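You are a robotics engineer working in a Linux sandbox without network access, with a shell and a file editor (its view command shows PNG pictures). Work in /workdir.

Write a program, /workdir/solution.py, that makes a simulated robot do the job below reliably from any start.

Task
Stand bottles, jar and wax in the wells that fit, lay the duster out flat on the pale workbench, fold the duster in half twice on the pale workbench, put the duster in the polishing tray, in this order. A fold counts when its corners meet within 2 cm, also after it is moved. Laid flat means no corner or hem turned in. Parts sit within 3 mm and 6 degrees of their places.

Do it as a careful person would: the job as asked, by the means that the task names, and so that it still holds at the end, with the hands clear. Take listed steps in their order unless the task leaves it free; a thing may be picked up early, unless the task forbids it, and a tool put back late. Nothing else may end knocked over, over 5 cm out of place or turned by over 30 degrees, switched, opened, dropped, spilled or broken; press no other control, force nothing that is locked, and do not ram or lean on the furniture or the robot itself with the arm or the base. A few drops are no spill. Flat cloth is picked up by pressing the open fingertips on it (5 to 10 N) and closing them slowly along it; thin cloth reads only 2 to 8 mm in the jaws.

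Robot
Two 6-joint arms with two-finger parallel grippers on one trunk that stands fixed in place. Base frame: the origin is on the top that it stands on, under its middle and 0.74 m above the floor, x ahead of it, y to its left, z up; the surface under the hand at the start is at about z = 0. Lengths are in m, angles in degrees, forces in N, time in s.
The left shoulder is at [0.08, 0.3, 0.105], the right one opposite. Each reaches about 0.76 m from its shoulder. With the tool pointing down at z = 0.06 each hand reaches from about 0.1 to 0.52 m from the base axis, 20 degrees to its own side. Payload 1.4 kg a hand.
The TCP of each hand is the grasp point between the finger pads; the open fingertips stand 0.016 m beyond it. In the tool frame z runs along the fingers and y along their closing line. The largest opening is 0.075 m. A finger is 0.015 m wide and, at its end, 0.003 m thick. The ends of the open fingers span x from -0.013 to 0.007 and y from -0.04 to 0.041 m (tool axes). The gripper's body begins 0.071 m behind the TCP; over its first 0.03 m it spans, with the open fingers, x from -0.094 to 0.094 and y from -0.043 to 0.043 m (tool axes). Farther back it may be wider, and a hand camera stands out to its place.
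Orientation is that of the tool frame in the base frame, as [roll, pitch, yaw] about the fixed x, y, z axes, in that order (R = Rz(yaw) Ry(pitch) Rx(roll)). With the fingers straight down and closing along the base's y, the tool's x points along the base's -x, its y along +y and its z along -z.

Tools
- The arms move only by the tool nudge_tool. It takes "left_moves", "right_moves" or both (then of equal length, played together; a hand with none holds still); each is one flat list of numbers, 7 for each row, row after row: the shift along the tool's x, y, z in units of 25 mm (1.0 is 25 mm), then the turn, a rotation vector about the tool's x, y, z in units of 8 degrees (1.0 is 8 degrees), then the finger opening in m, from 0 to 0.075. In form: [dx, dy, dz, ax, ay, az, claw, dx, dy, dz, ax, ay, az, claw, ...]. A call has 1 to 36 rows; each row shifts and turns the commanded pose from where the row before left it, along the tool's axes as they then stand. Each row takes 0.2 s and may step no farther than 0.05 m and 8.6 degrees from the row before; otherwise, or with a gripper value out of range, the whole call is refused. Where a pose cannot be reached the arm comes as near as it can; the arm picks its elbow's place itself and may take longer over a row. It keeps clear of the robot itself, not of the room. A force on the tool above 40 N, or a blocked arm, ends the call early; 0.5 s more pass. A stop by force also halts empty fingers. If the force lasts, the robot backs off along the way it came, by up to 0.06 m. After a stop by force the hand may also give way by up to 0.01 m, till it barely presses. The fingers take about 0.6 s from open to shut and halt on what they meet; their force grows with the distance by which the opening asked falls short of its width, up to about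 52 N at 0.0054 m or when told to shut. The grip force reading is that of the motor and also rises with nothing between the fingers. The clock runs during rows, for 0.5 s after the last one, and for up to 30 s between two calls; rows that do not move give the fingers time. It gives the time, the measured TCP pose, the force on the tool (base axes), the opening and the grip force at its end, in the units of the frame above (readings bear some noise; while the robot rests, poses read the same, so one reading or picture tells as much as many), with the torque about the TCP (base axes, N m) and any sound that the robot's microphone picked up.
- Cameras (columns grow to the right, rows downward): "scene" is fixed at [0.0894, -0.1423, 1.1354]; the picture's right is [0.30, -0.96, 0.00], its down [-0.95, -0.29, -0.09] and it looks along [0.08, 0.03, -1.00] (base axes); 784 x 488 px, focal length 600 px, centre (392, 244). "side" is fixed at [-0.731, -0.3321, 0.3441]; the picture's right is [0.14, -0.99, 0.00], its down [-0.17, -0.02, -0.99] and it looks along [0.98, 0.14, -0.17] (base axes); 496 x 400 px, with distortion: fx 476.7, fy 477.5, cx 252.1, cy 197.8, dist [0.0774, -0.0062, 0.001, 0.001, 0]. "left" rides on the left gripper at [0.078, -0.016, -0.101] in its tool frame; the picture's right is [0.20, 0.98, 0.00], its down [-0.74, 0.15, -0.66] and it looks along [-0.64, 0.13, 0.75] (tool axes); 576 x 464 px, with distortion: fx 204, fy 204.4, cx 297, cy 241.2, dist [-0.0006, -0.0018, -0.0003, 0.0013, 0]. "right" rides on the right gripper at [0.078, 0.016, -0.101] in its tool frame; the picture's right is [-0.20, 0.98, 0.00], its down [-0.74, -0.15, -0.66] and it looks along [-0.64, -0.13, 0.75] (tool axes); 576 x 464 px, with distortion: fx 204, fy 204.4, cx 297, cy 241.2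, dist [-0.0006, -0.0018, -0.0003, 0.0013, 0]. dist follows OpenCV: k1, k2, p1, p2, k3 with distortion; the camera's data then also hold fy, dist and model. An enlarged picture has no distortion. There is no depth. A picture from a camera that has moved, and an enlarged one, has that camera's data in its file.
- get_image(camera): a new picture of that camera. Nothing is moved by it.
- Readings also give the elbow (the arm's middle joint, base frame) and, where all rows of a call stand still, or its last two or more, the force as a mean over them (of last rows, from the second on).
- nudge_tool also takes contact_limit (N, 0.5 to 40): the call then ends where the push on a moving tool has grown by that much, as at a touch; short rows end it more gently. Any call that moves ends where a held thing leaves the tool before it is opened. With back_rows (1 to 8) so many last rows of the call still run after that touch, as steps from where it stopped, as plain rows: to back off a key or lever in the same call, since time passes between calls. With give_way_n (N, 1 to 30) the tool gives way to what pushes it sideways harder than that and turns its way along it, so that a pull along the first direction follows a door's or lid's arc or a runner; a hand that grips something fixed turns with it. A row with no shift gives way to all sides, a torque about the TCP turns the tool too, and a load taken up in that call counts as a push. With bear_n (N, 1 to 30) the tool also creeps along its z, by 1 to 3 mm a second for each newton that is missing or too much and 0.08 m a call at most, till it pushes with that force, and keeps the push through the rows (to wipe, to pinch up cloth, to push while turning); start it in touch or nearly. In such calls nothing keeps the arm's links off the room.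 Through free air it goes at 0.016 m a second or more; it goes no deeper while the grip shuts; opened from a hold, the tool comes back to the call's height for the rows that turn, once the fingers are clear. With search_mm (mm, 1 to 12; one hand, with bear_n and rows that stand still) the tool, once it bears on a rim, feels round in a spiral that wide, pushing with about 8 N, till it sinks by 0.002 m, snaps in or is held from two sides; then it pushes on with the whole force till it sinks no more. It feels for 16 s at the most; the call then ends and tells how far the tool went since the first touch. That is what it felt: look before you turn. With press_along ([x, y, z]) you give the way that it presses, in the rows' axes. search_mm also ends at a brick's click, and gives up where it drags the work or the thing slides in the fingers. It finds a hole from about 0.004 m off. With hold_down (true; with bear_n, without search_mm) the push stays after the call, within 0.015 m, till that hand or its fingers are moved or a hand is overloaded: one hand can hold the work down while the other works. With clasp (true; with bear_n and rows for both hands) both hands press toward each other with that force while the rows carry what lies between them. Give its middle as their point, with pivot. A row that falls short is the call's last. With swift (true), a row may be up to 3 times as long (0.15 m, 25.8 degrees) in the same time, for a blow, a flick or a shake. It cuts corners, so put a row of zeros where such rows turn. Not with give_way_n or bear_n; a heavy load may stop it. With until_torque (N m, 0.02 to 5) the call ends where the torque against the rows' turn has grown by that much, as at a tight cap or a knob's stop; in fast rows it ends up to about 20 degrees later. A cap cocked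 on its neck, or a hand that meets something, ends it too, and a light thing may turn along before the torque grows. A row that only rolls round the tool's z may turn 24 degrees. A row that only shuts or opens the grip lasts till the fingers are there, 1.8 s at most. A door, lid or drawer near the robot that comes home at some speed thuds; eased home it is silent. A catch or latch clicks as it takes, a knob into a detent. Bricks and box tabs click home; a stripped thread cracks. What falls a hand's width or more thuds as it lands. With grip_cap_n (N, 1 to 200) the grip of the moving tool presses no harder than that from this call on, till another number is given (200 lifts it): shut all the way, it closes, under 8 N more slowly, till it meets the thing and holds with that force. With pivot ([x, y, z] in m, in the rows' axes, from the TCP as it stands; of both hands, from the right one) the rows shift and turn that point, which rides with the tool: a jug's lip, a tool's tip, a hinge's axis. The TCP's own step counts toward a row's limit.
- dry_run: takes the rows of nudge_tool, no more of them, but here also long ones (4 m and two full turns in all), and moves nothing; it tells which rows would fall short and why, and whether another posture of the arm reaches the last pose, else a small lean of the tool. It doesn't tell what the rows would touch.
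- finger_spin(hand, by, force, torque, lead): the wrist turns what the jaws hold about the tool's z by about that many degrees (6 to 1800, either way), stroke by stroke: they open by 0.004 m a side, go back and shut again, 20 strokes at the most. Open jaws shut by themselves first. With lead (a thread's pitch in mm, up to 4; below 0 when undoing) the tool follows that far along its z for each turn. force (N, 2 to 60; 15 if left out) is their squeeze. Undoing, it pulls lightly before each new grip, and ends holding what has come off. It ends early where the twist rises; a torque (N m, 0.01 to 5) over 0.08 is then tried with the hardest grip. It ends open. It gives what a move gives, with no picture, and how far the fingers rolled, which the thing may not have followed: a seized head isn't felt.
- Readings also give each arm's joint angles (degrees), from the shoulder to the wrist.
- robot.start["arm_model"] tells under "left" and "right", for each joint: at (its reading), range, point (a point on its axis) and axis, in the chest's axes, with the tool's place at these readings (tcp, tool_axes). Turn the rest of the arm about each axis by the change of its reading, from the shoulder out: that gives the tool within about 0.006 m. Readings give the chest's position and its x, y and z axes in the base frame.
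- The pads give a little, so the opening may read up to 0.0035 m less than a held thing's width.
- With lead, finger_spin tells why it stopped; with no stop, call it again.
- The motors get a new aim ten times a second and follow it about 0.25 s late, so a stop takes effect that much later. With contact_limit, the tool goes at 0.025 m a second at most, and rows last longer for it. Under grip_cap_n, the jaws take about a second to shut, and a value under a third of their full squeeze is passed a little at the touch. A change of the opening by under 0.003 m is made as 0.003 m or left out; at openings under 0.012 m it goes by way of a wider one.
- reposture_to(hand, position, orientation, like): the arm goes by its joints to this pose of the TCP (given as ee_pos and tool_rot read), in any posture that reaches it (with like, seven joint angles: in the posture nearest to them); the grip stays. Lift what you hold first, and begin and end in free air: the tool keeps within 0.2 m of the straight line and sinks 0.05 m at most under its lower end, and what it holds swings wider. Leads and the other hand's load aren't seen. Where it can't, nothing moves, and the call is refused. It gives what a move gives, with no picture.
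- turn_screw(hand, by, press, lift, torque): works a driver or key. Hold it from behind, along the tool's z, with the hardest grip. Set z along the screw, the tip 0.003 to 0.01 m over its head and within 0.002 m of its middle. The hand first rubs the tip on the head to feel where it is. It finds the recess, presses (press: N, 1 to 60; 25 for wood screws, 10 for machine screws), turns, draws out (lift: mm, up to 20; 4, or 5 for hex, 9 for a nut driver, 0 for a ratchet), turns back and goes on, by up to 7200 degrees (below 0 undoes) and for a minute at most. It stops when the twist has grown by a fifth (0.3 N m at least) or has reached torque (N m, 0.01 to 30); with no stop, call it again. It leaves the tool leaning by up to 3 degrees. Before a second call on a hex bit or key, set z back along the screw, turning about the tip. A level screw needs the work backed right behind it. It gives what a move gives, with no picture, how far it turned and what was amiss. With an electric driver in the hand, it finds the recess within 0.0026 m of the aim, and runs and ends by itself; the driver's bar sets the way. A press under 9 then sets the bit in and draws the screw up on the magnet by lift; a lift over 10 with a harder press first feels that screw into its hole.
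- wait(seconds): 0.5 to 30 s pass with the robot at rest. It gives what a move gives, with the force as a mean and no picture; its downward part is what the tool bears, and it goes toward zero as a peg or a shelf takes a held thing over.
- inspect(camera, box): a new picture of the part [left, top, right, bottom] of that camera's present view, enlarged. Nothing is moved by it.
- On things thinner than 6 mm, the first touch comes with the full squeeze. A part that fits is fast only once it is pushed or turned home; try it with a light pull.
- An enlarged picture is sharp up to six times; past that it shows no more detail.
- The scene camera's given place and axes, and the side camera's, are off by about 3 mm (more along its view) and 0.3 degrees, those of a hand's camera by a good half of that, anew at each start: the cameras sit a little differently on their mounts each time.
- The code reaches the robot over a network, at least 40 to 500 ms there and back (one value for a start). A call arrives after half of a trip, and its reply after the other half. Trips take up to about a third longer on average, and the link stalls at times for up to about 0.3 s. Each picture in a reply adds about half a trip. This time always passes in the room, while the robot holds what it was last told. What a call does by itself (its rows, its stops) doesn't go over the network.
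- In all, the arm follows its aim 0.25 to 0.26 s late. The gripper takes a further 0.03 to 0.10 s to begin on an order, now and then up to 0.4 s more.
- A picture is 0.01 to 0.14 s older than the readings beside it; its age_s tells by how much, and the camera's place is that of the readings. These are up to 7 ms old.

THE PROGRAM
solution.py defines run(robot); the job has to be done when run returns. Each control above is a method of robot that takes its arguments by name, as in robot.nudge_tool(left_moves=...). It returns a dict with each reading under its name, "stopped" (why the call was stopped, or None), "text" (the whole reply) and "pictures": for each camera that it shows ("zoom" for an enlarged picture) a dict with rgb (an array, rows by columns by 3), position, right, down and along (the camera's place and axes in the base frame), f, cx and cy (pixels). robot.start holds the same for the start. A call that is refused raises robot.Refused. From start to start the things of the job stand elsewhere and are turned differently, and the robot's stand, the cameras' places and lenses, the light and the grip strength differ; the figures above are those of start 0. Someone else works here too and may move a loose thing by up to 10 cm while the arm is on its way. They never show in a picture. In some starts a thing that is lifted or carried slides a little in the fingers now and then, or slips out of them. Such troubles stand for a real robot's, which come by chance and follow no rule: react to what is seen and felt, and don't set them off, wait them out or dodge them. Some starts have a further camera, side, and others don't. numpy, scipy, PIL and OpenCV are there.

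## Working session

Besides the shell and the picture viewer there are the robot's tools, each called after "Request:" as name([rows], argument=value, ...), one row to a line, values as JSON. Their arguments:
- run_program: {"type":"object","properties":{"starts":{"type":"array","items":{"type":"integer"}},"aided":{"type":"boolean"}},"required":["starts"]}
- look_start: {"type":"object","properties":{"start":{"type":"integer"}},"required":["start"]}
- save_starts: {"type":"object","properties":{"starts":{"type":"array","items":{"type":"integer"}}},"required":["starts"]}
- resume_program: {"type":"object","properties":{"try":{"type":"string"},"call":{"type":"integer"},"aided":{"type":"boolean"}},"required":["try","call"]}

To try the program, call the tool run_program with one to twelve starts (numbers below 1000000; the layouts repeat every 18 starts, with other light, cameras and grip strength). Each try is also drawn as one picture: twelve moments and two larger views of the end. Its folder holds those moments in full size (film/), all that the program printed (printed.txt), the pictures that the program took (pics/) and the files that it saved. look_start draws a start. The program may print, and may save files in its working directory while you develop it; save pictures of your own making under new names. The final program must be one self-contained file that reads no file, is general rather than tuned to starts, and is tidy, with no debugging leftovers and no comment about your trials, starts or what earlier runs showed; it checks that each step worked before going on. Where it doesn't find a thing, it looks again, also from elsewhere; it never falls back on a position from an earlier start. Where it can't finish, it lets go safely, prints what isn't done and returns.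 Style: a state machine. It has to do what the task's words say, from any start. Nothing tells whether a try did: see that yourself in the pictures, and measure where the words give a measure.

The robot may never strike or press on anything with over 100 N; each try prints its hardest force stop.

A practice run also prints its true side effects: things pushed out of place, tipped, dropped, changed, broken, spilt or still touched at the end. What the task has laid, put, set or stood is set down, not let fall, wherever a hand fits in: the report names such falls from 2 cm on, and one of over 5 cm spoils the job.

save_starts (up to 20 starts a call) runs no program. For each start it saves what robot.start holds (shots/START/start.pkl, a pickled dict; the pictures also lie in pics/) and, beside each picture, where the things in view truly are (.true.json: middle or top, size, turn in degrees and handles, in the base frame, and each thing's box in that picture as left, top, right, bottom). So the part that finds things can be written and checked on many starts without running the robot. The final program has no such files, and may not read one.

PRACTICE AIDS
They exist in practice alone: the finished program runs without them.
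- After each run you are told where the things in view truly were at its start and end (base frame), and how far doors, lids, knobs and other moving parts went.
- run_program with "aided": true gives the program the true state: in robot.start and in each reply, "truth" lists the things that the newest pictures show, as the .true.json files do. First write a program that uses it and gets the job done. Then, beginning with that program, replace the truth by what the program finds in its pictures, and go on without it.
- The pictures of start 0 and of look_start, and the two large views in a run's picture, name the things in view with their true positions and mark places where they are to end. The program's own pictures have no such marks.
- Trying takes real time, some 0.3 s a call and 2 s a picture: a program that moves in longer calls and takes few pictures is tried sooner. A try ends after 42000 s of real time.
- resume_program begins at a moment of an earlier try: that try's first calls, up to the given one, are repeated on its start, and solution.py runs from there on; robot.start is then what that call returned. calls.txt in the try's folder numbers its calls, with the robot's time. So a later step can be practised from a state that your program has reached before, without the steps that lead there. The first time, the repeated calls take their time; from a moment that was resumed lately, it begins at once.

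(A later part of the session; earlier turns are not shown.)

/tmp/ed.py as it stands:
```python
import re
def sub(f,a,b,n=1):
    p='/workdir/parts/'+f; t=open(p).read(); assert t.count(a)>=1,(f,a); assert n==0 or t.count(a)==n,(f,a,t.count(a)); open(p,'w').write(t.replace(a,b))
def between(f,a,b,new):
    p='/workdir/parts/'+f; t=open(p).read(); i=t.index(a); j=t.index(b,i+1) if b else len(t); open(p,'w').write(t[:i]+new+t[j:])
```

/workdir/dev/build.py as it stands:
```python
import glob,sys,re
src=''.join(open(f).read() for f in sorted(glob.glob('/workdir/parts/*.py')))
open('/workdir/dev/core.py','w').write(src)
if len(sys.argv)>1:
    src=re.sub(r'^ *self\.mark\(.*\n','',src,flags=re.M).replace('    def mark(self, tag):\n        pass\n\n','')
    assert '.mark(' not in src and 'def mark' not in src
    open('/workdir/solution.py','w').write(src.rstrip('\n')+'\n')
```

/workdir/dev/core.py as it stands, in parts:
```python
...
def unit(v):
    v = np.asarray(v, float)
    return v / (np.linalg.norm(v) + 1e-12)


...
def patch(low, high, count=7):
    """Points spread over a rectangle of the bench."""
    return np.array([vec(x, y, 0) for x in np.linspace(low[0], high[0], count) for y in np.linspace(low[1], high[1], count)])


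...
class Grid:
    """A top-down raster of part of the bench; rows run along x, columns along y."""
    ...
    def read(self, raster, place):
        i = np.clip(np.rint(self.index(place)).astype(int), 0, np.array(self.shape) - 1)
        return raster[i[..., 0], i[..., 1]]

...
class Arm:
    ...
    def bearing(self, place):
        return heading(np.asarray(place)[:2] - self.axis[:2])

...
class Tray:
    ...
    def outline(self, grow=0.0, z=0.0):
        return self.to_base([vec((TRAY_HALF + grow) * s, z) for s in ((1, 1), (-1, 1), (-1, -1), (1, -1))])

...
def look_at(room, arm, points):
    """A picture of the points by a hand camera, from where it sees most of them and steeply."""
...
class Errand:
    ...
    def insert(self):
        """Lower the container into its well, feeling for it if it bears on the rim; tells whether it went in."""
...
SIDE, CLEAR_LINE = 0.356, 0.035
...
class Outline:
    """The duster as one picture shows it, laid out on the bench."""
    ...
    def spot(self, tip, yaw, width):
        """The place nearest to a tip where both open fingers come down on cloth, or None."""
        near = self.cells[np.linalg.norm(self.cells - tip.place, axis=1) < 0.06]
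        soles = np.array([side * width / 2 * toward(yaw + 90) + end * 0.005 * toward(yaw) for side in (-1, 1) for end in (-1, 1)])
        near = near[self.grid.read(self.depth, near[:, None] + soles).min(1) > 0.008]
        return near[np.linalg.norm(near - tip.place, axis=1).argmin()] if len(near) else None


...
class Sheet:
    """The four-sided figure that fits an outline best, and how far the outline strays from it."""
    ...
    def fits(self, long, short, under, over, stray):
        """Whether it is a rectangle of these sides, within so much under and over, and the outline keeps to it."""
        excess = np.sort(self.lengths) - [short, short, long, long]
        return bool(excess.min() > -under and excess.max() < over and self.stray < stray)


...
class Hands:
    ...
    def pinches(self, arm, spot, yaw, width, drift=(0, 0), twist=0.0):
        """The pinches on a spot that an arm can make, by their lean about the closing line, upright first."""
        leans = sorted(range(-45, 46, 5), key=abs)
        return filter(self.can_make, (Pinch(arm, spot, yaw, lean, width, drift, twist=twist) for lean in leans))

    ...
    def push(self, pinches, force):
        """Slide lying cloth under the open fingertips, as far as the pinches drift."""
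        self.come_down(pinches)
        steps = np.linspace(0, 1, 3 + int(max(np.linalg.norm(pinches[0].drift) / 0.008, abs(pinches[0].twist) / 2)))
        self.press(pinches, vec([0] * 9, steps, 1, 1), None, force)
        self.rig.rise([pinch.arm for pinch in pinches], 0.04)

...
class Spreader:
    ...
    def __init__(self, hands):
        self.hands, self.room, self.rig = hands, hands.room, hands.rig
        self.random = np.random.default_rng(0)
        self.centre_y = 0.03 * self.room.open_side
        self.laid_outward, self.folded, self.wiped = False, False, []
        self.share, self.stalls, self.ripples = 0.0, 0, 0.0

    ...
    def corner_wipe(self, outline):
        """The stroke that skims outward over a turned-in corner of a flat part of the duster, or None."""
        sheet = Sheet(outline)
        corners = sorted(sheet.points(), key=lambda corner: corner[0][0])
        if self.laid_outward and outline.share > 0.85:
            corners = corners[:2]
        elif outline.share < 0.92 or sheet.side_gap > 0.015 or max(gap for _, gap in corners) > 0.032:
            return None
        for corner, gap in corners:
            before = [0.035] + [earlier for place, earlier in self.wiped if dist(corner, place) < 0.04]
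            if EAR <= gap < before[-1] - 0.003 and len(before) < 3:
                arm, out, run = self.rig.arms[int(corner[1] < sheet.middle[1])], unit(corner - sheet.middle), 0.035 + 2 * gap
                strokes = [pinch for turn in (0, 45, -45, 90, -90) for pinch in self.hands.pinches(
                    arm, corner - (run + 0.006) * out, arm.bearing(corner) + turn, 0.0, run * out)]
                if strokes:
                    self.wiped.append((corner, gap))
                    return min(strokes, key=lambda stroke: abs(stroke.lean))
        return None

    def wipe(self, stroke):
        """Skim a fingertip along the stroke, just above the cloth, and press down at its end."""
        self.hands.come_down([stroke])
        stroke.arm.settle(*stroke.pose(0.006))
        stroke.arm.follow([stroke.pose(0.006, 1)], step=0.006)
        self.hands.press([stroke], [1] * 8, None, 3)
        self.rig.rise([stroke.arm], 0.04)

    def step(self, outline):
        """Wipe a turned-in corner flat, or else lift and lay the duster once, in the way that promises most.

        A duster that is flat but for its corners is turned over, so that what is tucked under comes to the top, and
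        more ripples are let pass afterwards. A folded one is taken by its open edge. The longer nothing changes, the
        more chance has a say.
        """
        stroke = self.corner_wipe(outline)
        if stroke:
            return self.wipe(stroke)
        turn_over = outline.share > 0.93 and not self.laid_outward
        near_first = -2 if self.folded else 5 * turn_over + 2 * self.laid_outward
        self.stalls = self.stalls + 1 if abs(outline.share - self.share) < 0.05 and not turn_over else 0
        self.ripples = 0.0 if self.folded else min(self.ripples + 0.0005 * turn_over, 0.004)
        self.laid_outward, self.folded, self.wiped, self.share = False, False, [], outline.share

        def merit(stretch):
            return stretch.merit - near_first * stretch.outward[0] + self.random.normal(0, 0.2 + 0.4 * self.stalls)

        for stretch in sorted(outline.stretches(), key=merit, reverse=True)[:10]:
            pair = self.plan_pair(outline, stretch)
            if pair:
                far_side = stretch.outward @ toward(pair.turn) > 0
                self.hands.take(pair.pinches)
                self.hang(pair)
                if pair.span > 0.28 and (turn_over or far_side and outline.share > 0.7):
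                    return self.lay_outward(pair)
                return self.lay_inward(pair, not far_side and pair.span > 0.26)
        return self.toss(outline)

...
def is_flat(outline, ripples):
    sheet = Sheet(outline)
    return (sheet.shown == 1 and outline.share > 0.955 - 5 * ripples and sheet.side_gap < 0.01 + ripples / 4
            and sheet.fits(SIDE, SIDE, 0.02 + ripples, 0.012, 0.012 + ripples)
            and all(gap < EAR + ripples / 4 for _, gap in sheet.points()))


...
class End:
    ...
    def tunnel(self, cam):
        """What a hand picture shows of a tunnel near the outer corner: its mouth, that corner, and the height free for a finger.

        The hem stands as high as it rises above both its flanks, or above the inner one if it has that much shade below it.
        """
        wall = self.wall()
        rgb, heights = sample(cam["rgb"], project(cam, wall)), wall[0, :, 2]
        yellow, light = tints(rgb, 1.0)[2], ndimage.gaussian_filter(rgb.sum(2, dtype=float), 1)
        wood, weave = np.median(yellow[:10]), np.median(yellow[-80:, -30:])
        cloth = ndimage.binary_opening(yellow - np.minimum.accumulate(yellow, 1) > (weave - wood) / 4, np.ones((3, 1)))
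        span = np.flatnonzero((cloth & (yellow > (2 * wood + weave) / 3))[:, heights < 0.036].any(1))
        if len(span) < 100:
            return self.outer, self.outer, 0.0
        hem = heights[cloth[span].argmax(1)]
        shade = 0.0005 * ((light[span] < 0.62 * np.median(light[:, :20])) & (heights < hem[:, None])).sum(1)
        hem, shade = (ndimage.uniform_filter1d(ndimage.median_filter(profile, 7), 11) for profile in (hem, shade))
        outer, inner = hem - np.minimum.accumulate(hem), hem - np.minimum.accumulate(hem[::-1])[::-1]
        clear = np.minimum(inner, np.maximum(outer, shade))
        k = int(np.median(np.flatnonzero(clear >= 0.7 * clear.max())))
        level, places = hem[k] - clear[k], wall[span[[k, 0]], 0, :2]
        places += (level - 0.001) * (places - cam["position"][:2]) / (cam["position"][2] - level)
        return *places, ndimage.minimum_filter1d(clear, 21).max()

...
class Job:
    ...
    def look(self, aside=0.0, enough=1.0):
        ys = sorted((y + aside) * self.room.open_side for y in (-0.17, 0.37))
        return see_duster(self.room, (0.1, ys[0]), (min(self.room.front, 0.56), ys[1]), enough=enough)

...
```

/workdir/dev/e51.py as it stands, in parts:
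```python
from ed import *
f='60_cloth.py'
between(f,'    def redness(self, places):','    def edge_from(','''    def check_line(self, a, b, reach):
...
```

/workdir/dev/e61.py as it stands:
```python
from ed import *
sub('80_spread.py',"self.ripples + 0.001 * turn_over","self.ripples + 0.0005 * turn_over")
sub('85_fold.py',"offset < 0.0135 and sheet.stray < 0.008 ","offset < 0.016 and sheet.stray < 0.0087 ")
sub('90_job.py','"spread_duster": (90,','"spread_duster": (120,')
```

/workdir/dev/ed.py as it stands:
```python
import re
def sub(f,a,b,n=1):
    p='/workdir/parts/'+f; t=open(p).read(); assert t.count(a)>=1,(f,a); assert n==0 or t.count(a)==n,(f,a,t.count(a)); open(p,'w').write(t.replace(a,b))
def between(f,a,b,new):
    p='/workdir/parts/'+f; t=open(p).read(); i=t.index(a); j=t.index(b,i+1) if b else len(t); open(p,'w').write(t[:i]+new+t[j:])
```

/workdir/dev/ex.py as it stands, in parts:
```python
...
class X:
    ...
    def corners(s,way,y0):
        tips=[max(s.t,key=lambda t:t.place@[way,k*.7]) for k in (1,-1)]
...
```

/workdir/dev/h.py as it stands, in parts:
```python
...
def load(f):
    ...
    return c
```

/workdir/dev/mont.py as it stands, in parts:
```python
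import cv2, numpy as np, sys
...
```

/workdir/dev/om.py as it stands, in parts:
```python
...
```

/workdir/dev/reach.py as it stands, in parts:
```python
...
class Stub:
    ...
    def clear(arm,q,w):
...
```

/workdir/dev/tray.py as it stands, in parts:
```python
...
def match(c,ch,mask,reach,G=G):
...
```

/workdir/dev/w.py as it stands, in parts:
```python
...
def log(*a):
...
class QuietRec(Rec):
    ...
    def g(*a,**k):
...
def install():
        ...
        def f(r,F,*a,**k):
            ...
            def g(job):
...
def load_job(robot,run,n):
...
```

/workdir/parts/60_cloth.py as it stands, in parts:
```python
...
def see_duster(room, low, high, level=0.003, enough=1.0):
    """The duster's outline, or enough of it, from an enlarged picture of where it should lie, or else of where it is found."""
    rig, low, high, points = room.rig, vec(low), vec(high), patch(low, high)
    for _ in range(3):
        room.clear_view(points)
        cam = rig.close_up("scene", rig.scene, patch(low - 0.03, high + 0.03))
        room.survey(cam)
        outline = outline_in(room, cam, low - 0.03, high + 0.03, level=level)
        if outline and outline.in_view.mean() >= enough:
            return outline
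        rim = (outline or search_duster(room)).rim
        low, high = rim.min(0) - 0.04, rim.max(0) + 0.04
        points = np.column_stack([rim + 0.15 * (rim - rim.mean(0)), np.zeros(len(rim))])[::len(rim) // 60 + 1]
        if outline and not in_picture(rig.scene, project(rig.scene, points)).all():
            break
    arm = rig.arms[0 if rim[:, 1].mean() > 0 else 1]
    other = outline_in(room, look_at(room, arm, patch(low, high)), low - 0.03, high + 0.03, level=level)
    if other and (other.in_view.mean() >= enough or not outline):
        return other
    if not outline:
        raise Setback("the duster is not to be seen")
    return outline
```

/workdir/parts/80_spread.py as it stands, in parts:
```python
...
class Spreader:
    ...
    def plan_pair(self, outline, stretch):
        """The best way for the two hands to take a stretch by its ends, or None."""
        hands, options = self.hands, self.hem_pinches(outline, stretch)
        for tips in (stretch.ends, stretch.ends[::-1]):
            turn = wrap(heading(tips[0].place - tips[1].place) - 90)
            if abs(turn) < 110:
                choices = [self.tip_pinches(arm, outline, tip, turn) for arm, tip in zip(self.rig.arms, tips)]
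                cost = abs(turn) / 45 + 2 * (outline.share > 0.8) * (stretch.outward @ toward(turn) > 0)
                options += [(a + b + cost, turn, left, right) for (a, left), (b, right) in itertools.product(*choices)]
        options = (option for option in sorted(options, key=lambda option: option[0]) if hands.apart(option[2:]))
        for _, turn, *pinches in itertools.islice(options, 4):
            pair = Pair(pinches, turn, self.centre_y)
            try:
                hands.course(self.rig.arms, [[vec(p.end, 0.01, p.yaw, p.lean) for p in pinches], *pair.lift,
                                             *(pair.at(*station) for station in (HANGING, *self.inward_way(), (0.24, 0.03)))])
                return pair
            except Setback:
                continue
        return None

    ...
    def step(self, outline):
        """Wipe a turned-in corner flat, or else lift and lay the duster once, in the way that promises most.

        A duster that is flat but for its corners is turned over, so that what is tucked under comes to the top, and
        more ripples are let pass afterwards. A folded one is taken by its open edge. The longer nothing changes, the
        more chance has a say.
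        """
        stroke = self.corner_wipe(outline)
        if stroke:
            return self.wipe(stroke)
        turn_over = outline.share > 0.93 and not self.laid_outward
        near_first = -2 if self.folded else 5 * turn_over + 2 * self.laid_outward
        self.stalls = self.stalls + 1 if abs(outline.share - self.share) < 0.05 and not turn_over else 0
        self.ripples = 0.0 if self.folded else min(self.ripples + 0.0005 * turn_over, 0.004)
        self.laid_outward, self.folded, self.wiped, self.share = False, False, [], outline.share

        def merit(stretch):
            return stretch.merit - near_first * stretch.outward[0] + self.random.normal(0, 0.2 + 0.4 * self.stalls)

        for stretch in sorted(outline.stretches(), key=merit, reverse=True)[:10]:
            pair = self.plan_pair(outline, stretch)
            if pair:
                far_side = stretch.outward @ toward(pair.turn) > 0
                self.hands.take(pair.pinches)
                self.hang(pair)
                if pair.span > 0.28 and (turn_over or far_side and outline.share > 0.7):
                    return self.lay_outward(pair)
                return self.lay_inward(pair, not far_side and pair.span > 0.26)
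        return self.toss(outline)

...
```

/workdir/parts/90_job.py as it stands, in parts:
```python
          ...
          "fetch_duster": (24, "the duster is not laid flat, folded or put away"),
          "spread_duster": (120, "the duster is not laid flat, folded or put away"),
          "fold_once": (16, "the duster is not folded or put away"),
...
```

View /workdir/view/m.png

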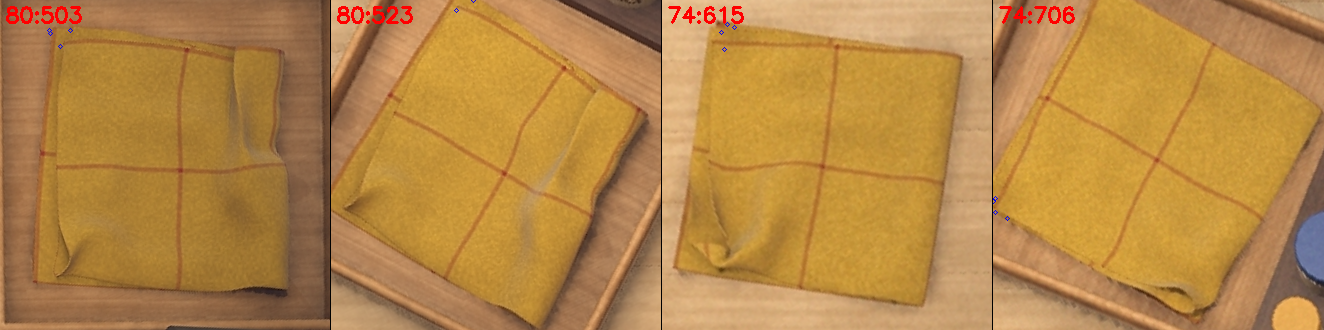

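```bash
cd /workdir/dev && cat > e64.py <<'E'
from ed import *
sub('85_fold.py','ndimage.minimum_filter1d(clear, 21).max()','max(ndimage.minimum_filter1d(clear, 21).max(), clear.max() - 0.004)')
sub('85_fold.py','sheet.fits(SIDE, SIDE, 0.02 + ripples,','sheet.fits(SIDE, SIDE, 0.015 + ripples,')
sub('80_spread.py','''    def wipe(self, stroke):''','''    def wrinkle_pull(self, outline):
        """The stroke that draws a near corner outward where a wrinkle shortens the duster's sides, or None."""
        sheet, pulls = Sheet(outline), []
        if self.laid_outward or self.pulled > 1 or sheet.side_gap > 0.018 or not 0.012 < SIDE - sheet.lengths.min() < 0.05:
            return None
        for k in np.argsort(sheet.corners[:, 0])[:2]:
            sides = [sheet.corners[k] - sheet.corners[k - j] for j in (1, 3)]
            pulls.append((sheet.corners[k], sum((SIDE + 0.003 - np.linalg.norm(side)) * unit(side) for side in sides)))
        corner, way = max(pulls, key=lambda pull: np.linalg.norm(pull[1]))
        self.pulled += 1
        return self.stroke(sheet, corner + 0.028 * unit(sheet.middle - corner), way)

    def stroke(self, sheet, spot, way):
        """The most upright stroke of shut fingertips from a spot on the duster, or None."""
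        arm = self.rig.arms[int(spot[1] < sheet.middle[1])]
        strokes = [pinch for turn in (0, 45, -45, 90, -90) for pinch in self.hands.pinches(arm, spot, arm.bearing(spot) + turn, 0.0, way)]
        return min(strokes, key=lambda stroke: abs(stroke.lean), default=None)

    def wipe(self, stroke):''')
sub('80_spread.py','''                arm, out, run = self.rig.arms[int(corner[1] < sheet.middle[1])], unit(corner - sheet.middle), 0.035 + 2 * gap
                strokes = [pinch for turn in (0, 45, -45, 90, -90) for pinch in self.hands.pinches(
                    arm, corner - (run + 0.006) * out, arm.bearing(corner) + turn, 0.0, run * out)]
                if strokes:
                    self.wiped.append((corner, gap))
                    return min(strokes, key=lambda stroke: abs(stroke.lean))
''','''                out, run = unit(corner - sheet.middle), 0.035 + 2 * gap
                stroke = self.stroke(sheet, corner - (run + 0.006) * out, run * out)
                if stroke:
                    self.wiped.append((corner, gap))
                    return stroke
''')
sub('80_spread.py','''        """Wipe a turned-in corner flat, or else lift and lay the duster once, in the way that promises most.''','''        """Wipe a turned-in corner flat, draw out a wrinkle, or else lift and lay the duster in the way that promises most.''')
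sub('80_spread.py','''            return self.wipe(stroke)
''','''            return self.wipe(stroke)
        stroke = self.wrinkle_pull(outline)
        if stroke:
            return self.hands.push([stroke], 5)
''')
sub('80_spread.py','self.laid_outward, self.folded, self.wiped = False, False, []','self.laid_outward, self.folded, self.wiped, self.pulled = False, False, [], 0')
sub('80_spread.py','self.laid_outward, self.folded, self.wiped, self.share = False, False, [], outline.share','self.laid_outward, self.folded, self.wiped, self.pulled, self.share = False, False, [], 0, outline.share')
E
python3 e64.py && cd .. && python3 dev/build.py && cat > dev/t79.py <<'E'
import sys,re; sys.path.insert(0,'/workdir/dev')
from h import *
from core import *
for s,n in((72,535),(72,409),(74,341),(74,391),(74,439),(74,486),(78,380),(79,393),(84,415),(85,350),(86,438),(86,485)):
    d=f'/workdir/runs/152_start{s}'; ck=[f for f in sorted(glob.glob(d+'/ck*.pkl')) if int(f[-8:-4])<n][-1]
    job=pickle.load(open(ck,'rb'))[0]; sp=job.spreader; sp.pulled=0
    cam=load(d+f'/v{n:04d}_scenez.png'); g=Grid((0.07,-0.4),(0.6,0.4),0.0015)
    o=Outline(cam,g,np.ones(g.shape,bool),np.zeros(cam['rgb'].shape[:2],np.uint8)); S=Sheet(o)
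    w=sp.corner_wipe(o); p=sp.wrinkle_pull(o)
    print(s,n,ck[-8:-4],np.rint(1000*S.lengths),'%.0f'%(1000*S.side_gap),'wipe' if w else '',p and (p.arm.name,p.spot,p.drift[:2],int(p.yaw),p.lean))
E
dev/py dev/t79.py; cat dev/k1.py | head -30
```

```text
72 535 0532 [355. 353. 354. 335.] 8  ('left', array([0.207, 0.143]), array([-0.024,  0.004]), -1, 0)
72 409 0406 [356. 341. 351. 346.] 2 wipe ('right', array([ 0.206, -0.174]), array([-0.018, -0.003]), 40, 0)
74 341 0338 [343. 349. 355. 341.] 3  ('left', array([0.202, 0.188]), array([-0.019,  0.015]), 6, 0)
74 391 0388 [332. 350. 351. 349.] 2  ('right', array([ 0.212, -0.129]), array([-0.027, -0.008]), 48, 0)
74 439 0436 [351. 351. 351. 332.] 4  ('left', array([0.195, 0.194]), array([-0.027,  0.005]), 6, 0)
74 486 0483 [315. 350. 345. 353.] 2  ('right', array([ 0.206, -0.128]), array([-0.044, -0.002]), 49, 0)
78 380 0377 [349. 349. 353. 329.] 3  ('left', array([0.21 , 0.182]), array([-0.03 ,  0.008]), -38, 0)
79 393 0390 [348. 345. 352. 334.] 2  ('left', array([0.209, 0.18 ]), array([-0.025,  0.01 ]), -38, 0)
84 415 0412 [350. 349. 354. 328.] 4  ('left', array([0.212, 0.124]), array([-0.031,  0.008]), -49, 0)
85 350 0347 [323. 356. 348. 355.] 3  ('right', array([ 0.219, -0.125]), array([-0.036, -0.001]), 47, 0)
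86 438 0435 [343. 343. 355. 346.] 2  ('right', array([ 0.207, -0.125]), array([-0.016, -0.016]), 50, 0)
86 485 0482 [336. 351. 344. 347.] 4  ('right', array([ 0.209, -0.128]), array([-0.024, -0.01 ]), 49, 0)
"""watch a hem landing (149_start65/301)"""
from w import *
import w
def setup(robot,n):
    job,_=load_job(robot,'149_start65',169); G.rec.n=n; install(); rig=job.rig; rig.reply=robot.start
    t=job.tray; t.middle=vec(0.285,-0.292); t.yaw=272.0
    for c in t.containers: c.foot=t.well(c)
    job.room.open_side=1; job.room.front=0.558; job.spreader,job.folder=Spreader(job.hands),Folder(job.hands)
    for a in rig.arms: a.aim=a.motor_pose(); a.width=a.reading('width'); a.holding=False
    return job
def peek(rig,tag):
    for a in rig.arms: G.rec.inspect(camera=a.name,box=[227,160,367,280])
    log('  peek',tag,[mm(a.tip()) for a in rig.arms],mm(corners()))
def watch(job):
    rig=job.rig
    wrap_fn(Hands,'clamp',lambda *a:peek(rig,'taken'))
    wrap_fn(Spreader,'land',lambda *a:peek(rig,'left'),lambda *a:peek(rig,'before'))
    wrap_fn(Hands,'undo',lambda *a:peek(rig,'opened'),lambda *a:peek(rig,'down'))
```

```bash
cd /workdir && cat > solution.py <<'E'
import sys; sys.path.insert(0,'/workdir/dev')
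from w import *
import w
def run(robot):
    job,name=load_job(robot,'152_start85',347); install(); job.spreader.pulled=0; job.rig.reply=robot.start
    for k in range(3):
        o=job.look(); log('flat',is_flat(o,0)); p=job.spreader.wrinkle_pull(o)
        if not p: break
        job.hands.push([p],5)
E
grep -n "^32[4-9]\|^3[34][0-9]" runs/152_start85/log.txt | cut -c1-200; sed -n 340,348p runs/152_start85/calls.txt | cut -c1-260
```

```text
71:324 == spread_duster t=571 wall 1175 cpu 32
72:327 see [[316,206,1],[311,-147,1],[522,-154,3],[526,196,5]] 0.66 top 0.012 share 0.64 [228,357,228,348] stray 5 [4,2,2,2] whole 1 [353, 414, 210, 211, 404, 350]
73:327 take HEM [('l', '[332,196]', -90, 0, 'c0:19'), ('r', '[330,-124]', 89, 0, 'c1:29')]
74:333   stroked [0.0015, 0.0015] ['[347,197,-2]', '[346,-124,-2]']
75:335   widths [0.0015, 0.0015]
76:340   inward True span 0.337 turn 0
77:343   undo [0.0015, 0.0015]
78:347 == spread_duster t=633 wall 1385 cpu 34
340 610.5 s nudge_tool
341 618.5 s nudge_tool
342 619.6 s nudge_tool
343 622.3 s nudge_tool
344 623.2 s nudge_tool
345 629.7 s nudge_tool
346 632.0 s nudge_tool
347 633.3 s nudge_tool
348 636.0 s nudge_tool
```

Request:
resume_program(try="152_start85", call=347, aided=true)

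```text
start 85: the program ran to its end; ended at 654 s after 11 calls; force stops 3, the hardest at 54 N; side effects: none; picture: runs/153_start85/film.png
truly, at the start (base frame, m): polishing tray middle [0.319, -0.051, 0.014], turned -93.0 degrees; shellac bottle middle [0.332, -0.107, 0.054], turned -93.0 degrees; oil bottle middle [0.227, 0.003, 0.046], turned -93.0 degrees; pumice jar middle [0.232, -0.092, 0.034], turned -93.0 degrees; wax stick middle [0.327, -0.007, 0.044], turned -93.0 degrees; duster middle [0.276, 0.694, 0.048], its own corners [[0.322, 0.587, 0.001], [0.221, 0.667, 0.001], [0.313, 0.812, 0.096], [0.267, 0.699, 0.119]], 21% lying open; pale workbench top [0.16, 0.395, 0.0], turned -90.0 degrees; polishing tray top [0.283, -0.05, 0.006], turned -93.0 degrees
truly, at the end (base frame, m): polishing tray middle [0.272, -0.303, 0.014], turned -91.0 degrees; shellac bottle middle [0.391, -0.222, 0.054], turned -79.0 degrees; oil bottle middle [0.39, -0.277, 0.046], turned -83.0 degrees; pumice jar middle [0.387, -0.336, 0.034], turned -78.0 degrees; wax stick middle [0.387, -0.396, 0.044], turned -64.0 degrees; duster middle [0.349, 0.01, 0.001], its own corners [[0.187, 0.2, 0.001], [0.155, -0.149, 0.001], [0.511, -0.183, 0.002], [0.54, 0.17, 0.002]], 100% lying open; pale workbench top [0.16, 0.395, 0.0], turned -90.0 degrees; polishing tray top [0.236, -0.302, 0.006], turned -91.0 degrees
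```

```bash
cd /workdir; cut -c1-220 runs/153_start85/log.txt; dev/py - <<'E'
import json,glob
for n in (350,):
    pass
E
grep -n "force\|stopped\|!" runs/152_start85/log.txt | cut -c1-260 | head
```

```text
350 see [[191,197,1],[186,-148,1],[518,-178,2],[541,175,2]] 0.96 top 0.018 share 0.95 [323,356,348,355] stray 6 [4,3,2,5] whole 1 [345, 497, 350, 333, 479, 353]
350 flat False
350 push [('[219,-125]', '[-36,-1]', 47.72414606835551, 0)]
358 see [[187,200,1],[155,-149,1],[511,-183,2],[540,170,2]] 1.0 top 0.006 share 0.99 [353,356,350,354] stray 4 [5,4,2,3] whole 1 [350, 501, 354, 357, 499, 354]
358 flat True
18:138    ! stopped in row 2 (right hand): the force on the tool changed by as much as was asked; the commanded pose now lies on the row's line, as far along as the tool got
19:140    ! the right tool went since the first touch: [0.0037, -0.0071, 0.0006]
20:141    ! the right tool went since the first touch: [0.0033, 0.0005, 0.0002]
22:150    ! stopped in row 4 (right hand): the force on the tool changed by as much as was asked; the commanded pose now lies on the row's line, as far along as the tool got
42:234    ! stopped in row 1 (left hand): the force on the tool passed its limit at 52 N (the readings are from after the stop); the commanded pose is now the measured one
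43:235    ! stopped in row 5 (left hand): the force on the tool passed its limit at 52 N (the readings are from after the stop); the commanded pose is now the measured one
49:249    ! stopped in row 1 (left hand): the force on the tool passed its limit at 54 N (the readings are from after the stop); the commanded pose is now the measured one
50:250    ! stopped in row 3 (left hand): the force on the tool changed by as much as was asked; the commanded pose now lies on the row's line, as far along as the tool got
```

```bash
cd /workdir && sed -n 34,53p runs/152_start85/log.txt | cut -c1-230; python3 dev/om.py 152 3 330 85:o220-250
```

```text
208 == stand_containers t=321 wall 380 cpu 24
210 wells ['[0,-1]', '[-1,0]', '[-1,0]', '[0,1]'] [361,-61] 277
210 == park_tray t=324 wall 383 cpu 25
225 slid [277,-298] 269 front 0.558
225 == fetch_duster t=347 wall 408 cpu 26
232 see [[322,587,1],[221,667,1],[313,812,96],[267,699,119]] 0.21 top 0.119 share 0.13 [154,142,117,185] stray 35 [459,2,39,1] whole 0 [128, 244, 171, 196, 130, 124]
232 toss
232 take [('l', '[327,780]', 60, 25, 'c2:34')]
234    ! stopped in row 1 (left hand): the force on the tool passed its limit at 52 N (the readings are from after the stop); the commanded pose is now the measured one
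235    ! stopped in row 5 (left hand): the force on the tool passed its limit at 52 N (the readings are from after the stop); the commanded pose is now the measured one
235   XX Setback('the fingers met something on their way down') < come_down < take < toss < fetch_duster
235 == fetch_duster t=361 wall 433 cpu 27
244 see [[321,584,1],[224,670,1],[307,825,95],[316,749,127]] 0.23 top 0.127 share 0.34 [109,304,186,343] stray 27 [23,5,16,1] whole 1 [129, 259, 207, 199, 174, 82]
244 toss
244 take [('l', '[274,650]', 58, 0, 'c1:54')]
249    ! stopped in row 1 (left hand): the force on the tool passed its limit at 54 N (the readings are from after the stop); the commanded pose is now the measured one
250    ! stopped in row 3 (left hand): the force on the tool changed by as much as was asked; the commanded pose now lies on the row's line, as far along as the tool got
251   stroked [0.0022] ['[272,652,21]']
253   widths [0.002]
260 == spread_duster t=429 wall 635 cpu 28
2
```

View /workdir/view/m.png

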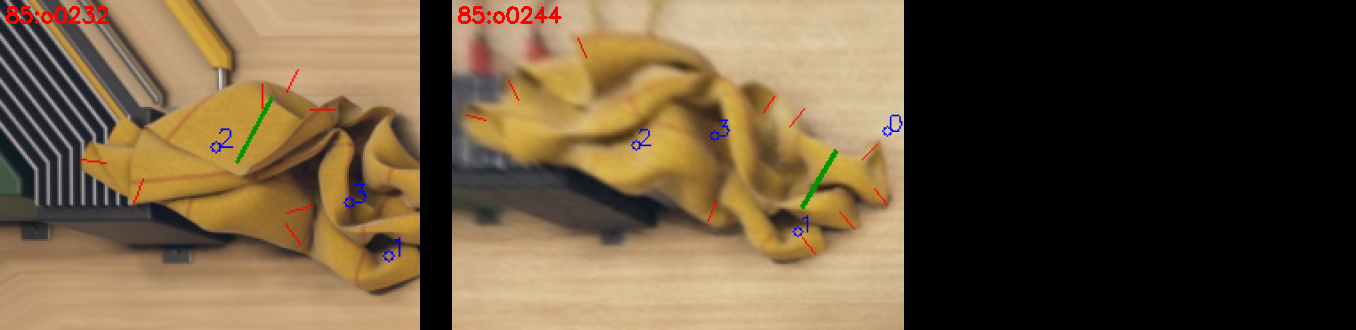

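```bash
cd /workdir/dev && cat > e65.py <<'E'
from ed import *
sub('60_cloth.py','look_at(room, arm, patch(low, high)), low - 0.03, high + 0.03, level=level)','look_at(room, arm, patch(low, high)), low - 0.12, high + 0.12, level=level)')
sub('90_job.py','"spread_duster": (120,','"spread_duster": (64,')
E
python3 e65.py; cd ..; python3 dev/sq.py 152 83,73 | cut -c1-600; python3 dev/om.py 152 7 190 83:o240-700
```

```text
## 83 <park> <fetch> 203:.16 T 218:.21 i18 238:.31 i19 261:.29 i13 287:.52 i23 310:.66 i27 335:.68 X(pinch took no) 355:.64 G26 382:.68 i28 405:.78 i27 425:.72 i23 i27 470:.71 i26 492:.63 i22 514:.60 i24 537:.62 i27
## 73 <park> <fetch> 200:.23 T 216:.21 G28 253:.25 i28 277:.30 i26 299:.40 i22 322:.56 i23 345:.61 i25 368:.76 O30 389:.42 h G31 423:.87 i27 445:.73 i21 467:.67 X(pinch took no) 488:.63 i24 512:.55 i35 539:.73 O34 560:.25 G33
13
```

View /workdir/view/m.png

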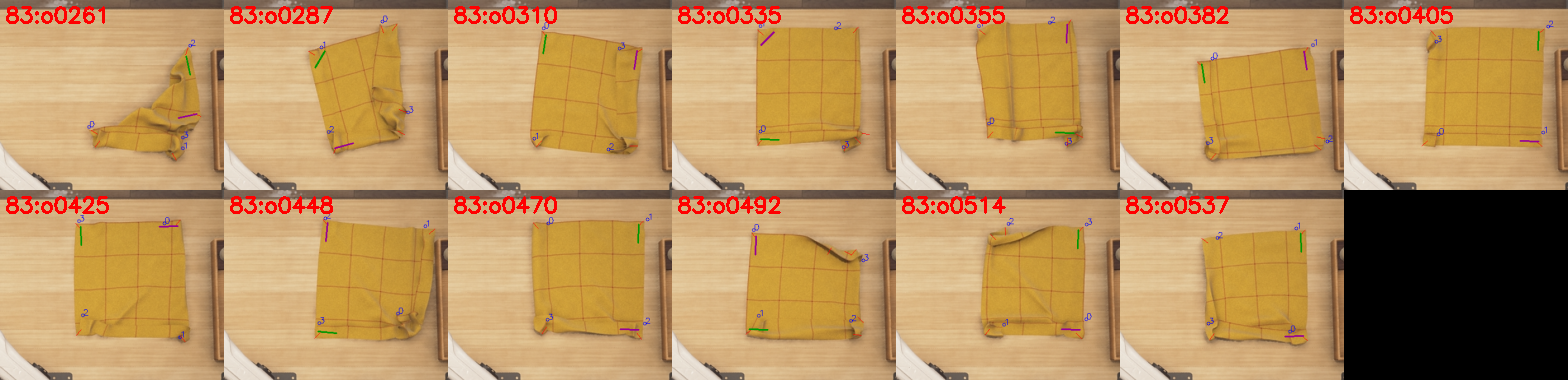

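```bash
cd /workdir && cat > dev/t80.py <<'E'
import re,glob,collections,numpy as np
R=collections.defaultdict(list)
for d in sorted(glob.glob('/workdir/runs/1[2-5]*/log.txt')):
    seq=[]; share=None; hem=0
    for l in open(d):
        m=re.match(r'(\d+) see .* share (\S+) ',l)
        if m: share=float(m[2]); seq.append(('s',share))
        if re.match(r'\d+ take',l): hem='HEM' in l
        m=re.match(r'\d+ +(inward|outward) (True|False)? ?span (\S+) turn (\S+)',l)
        if m: seq.append(('a',{'True':'G','False':'i',None:'O'}[m[2]],float(m[3]),abs(int(m[4]))>45,share,hem))
    prev=None
    for k,e in enumerate(seq):
        if e[0]!='a': continue
        if e[4] and 0.5<=e[4]<0.9 and prev!='O':
            n=0; done=False; nxt=None
            for f in seq[k:]:
                if f[0]=='a': n+=1
                else:
                    if nxt is None: nxt=f[1]
                    if f[1]>=0.91: done=True; break
            R[(e[1],'side' if e[3] else 'ends','long' if e[2]>0.285 else 'mid' if e[2]>0.245 else 'short')].append((n,done,(nxt or e[4])-e[4]))
        prev=e[1]
for k,v in sorted(R.items()):
    v=np.array(v,float); print(k,len(v),'done %.2f'%v[:,1].mean(),'steps %.1f'%v[:,0].mean(),'<=3: %.2f'%((v[:,0]<=3)&(v[:,1]>0)).mean(),'gain %.2f'%v[:,2].mean())
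E
python3 dev/t80.py
```

```text
('G', 'ends', 'long') 38 done 0.61 steps 3.3 <=3: 0.37 gain 0.03
('G', 'ends', 'mid') 5 done 0.40 steps 4.0 <=3: 0.40 gain 0.08
('G', 'side', 'long') 16 done 1.00 steps 1.6 <=3: 0.94 gain 0.15
('G', 'side', 'mid') 14 done 0.64 steps 2.9 <=3: 0.57 gain 0.07
('O', 'ends', 'long') 76 done 0.82 steps 2.6 <=3: 0.76 gain -0.18
('O', 'ends', 'mid') 3 done 1.00 steps 3.0 <=3: 0.67 gain -0.10
('O', 'side', 'long') 17 done 0.94 steps 3.3 <=3: 0.76 gain -0.20
('O', 'side', 'mid') 2 done 0.50 steps 7.0 <=3: 0.50 gain -0.43
('i', 'ends', 'long') 37 done 0.65 steps 3.8 <=3: 0.43 gain 0.21
('i', 'ends', 'mid') 22 done 0.68 steps 6.3 <=3: 0.14 gain 0.05
('i', 'ends', 'short') 11 done 0.91 steps 5.5 <=3: 0.00 gain 0.07
('i', 'side', 'long') 7 done 0.86 steps 3.3 <=3: 0.43 gain 0.11
('i', 'side', 'mid') 37 done 0.59 steps 4.3 <=3: 0.27 gain 0.02
('i', 'side', 'short') 20 done 0.55 steps 4.8 <=3: 0.25 gain 0.05
```

```bash
cd /workdir/dev && cat > e66.py <<'E'
from ed import *
sub('80_spread.py','2 * (outline.share > 0.8) *','2 * (outline.share > 0.5) *')
sub('80_spread.py','not far_side and pair.span > 0.26)','not far_side and pair.span > 0.23)')
E
python3 e66.py; cd ..; python3 dev/build.py x && python3 -c "
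import ast,builtins
src=open('solution.py').read(); t=ast.parse(src)
names={n.id for n in ast.walk(t) if isinstance(n,ast.Name) and isinstance(n.ctx,ast.Load)}
defs={n.id for n in ast.walk(t) if isinstance(n,ast.Name) and isinstance(n.ctx,ast.Store)}|{n.name for n in ast.walk(t) if isinstance(n,(ast.FunctionDef,ast.ClassDef))}|{n.arg for n in ast.walk(t) if isinstance(n,ast.arg)}|{(a.asname or a.name) for n in ast.walk(t) if isinstance(n,(ast.Import,ast.ImportFrom)) for a in n.names}|{n.name for n in ast.walk(t) if isinstance(n,ast.ExceptHandler)}
print('undefined',names-defs-set(dir(builtins)))
attrs={n.attr for n in ast.walk(t) if isinstance(n,ast.Attribute)}
print('unused',[d for d in defs if d and d not in names and d not in attrs])
print(len(src.splitlines()),max(map(len,src.splitlines())))
"; grep -n "mark\|open(\|print" solution.py; cp -r parts parts_old26; cp solution.py dev/solution_v26.py
```

```text
undefined set()
unused ['check_tray', '__init__', 'park_tray', 'fetch_duster', 'fold_once', '_', 'stand_containers', 'return_tray', 'fold_again', 'stow_duster', 'spread_duster', 'check_strip']
2637 152
2631:            print("Not finished:", STATES[state][1])
2636:            print(f"{state}: {trouble}")
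```

```bash
cd /workdir && grep -h -o "XX Setback(.*)" runs/1[2-5]*/log.txt | sed 's/\[.*\]//' | sort | uniq -c | sort -rn | head -30; grep -l "stand_containers" runs/1[2-5]*/log.txt | wc -l; grep -l "left the tool\|leaves the tool" runs/1[2-5]*/log.txt | wc -l
```

```text
     82 XX Setback('a pinch took no cloth')
     34 XX Setback("the corner's two layers did not stand up")
     10 XX Setback('the tray is not to be seen')
      9 XX Setback('the fingers did not get both layers')
      9 XX Setback('the fingers did not get all layers')
      6 XX Setback('the pumice jar is not in the fingers')
      6 XX Setback('the oil bottle is not where it was')
      6 XX Setback('the fingers met something on their way down')
      6 XX Setback("the strip's closed corner is not to be seen")
      5 XX Setback('the pumice jar slid in the fingers')
      4 XX Setback('the shellac bottle slid in the fingers')
      4 XX Setback('the left arm met something on its way')
      4 XX Setback('the left arm could not be calibrated')
      4 XX Setback('no free way for the right arm')
      3 XX Setback('the fingers did not get the fold')
      2 XX Setback('the wax stick slid in the fingers')
      2 XX Setback('the wax stick did not go into its well')
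      2 XX Setback('the shellac bottle is not in the fingers')
      2 XX Setback('the oil bottle slid in the fingers')
      1 XX Setback('the right hand cannot get to ')
      1 XX Setback('the oil bottle did not go into its well')
      1 XX Setback('the duster slipped out of the fingers')
      1 XX Setback('no free way for the left arm')
71
45
```

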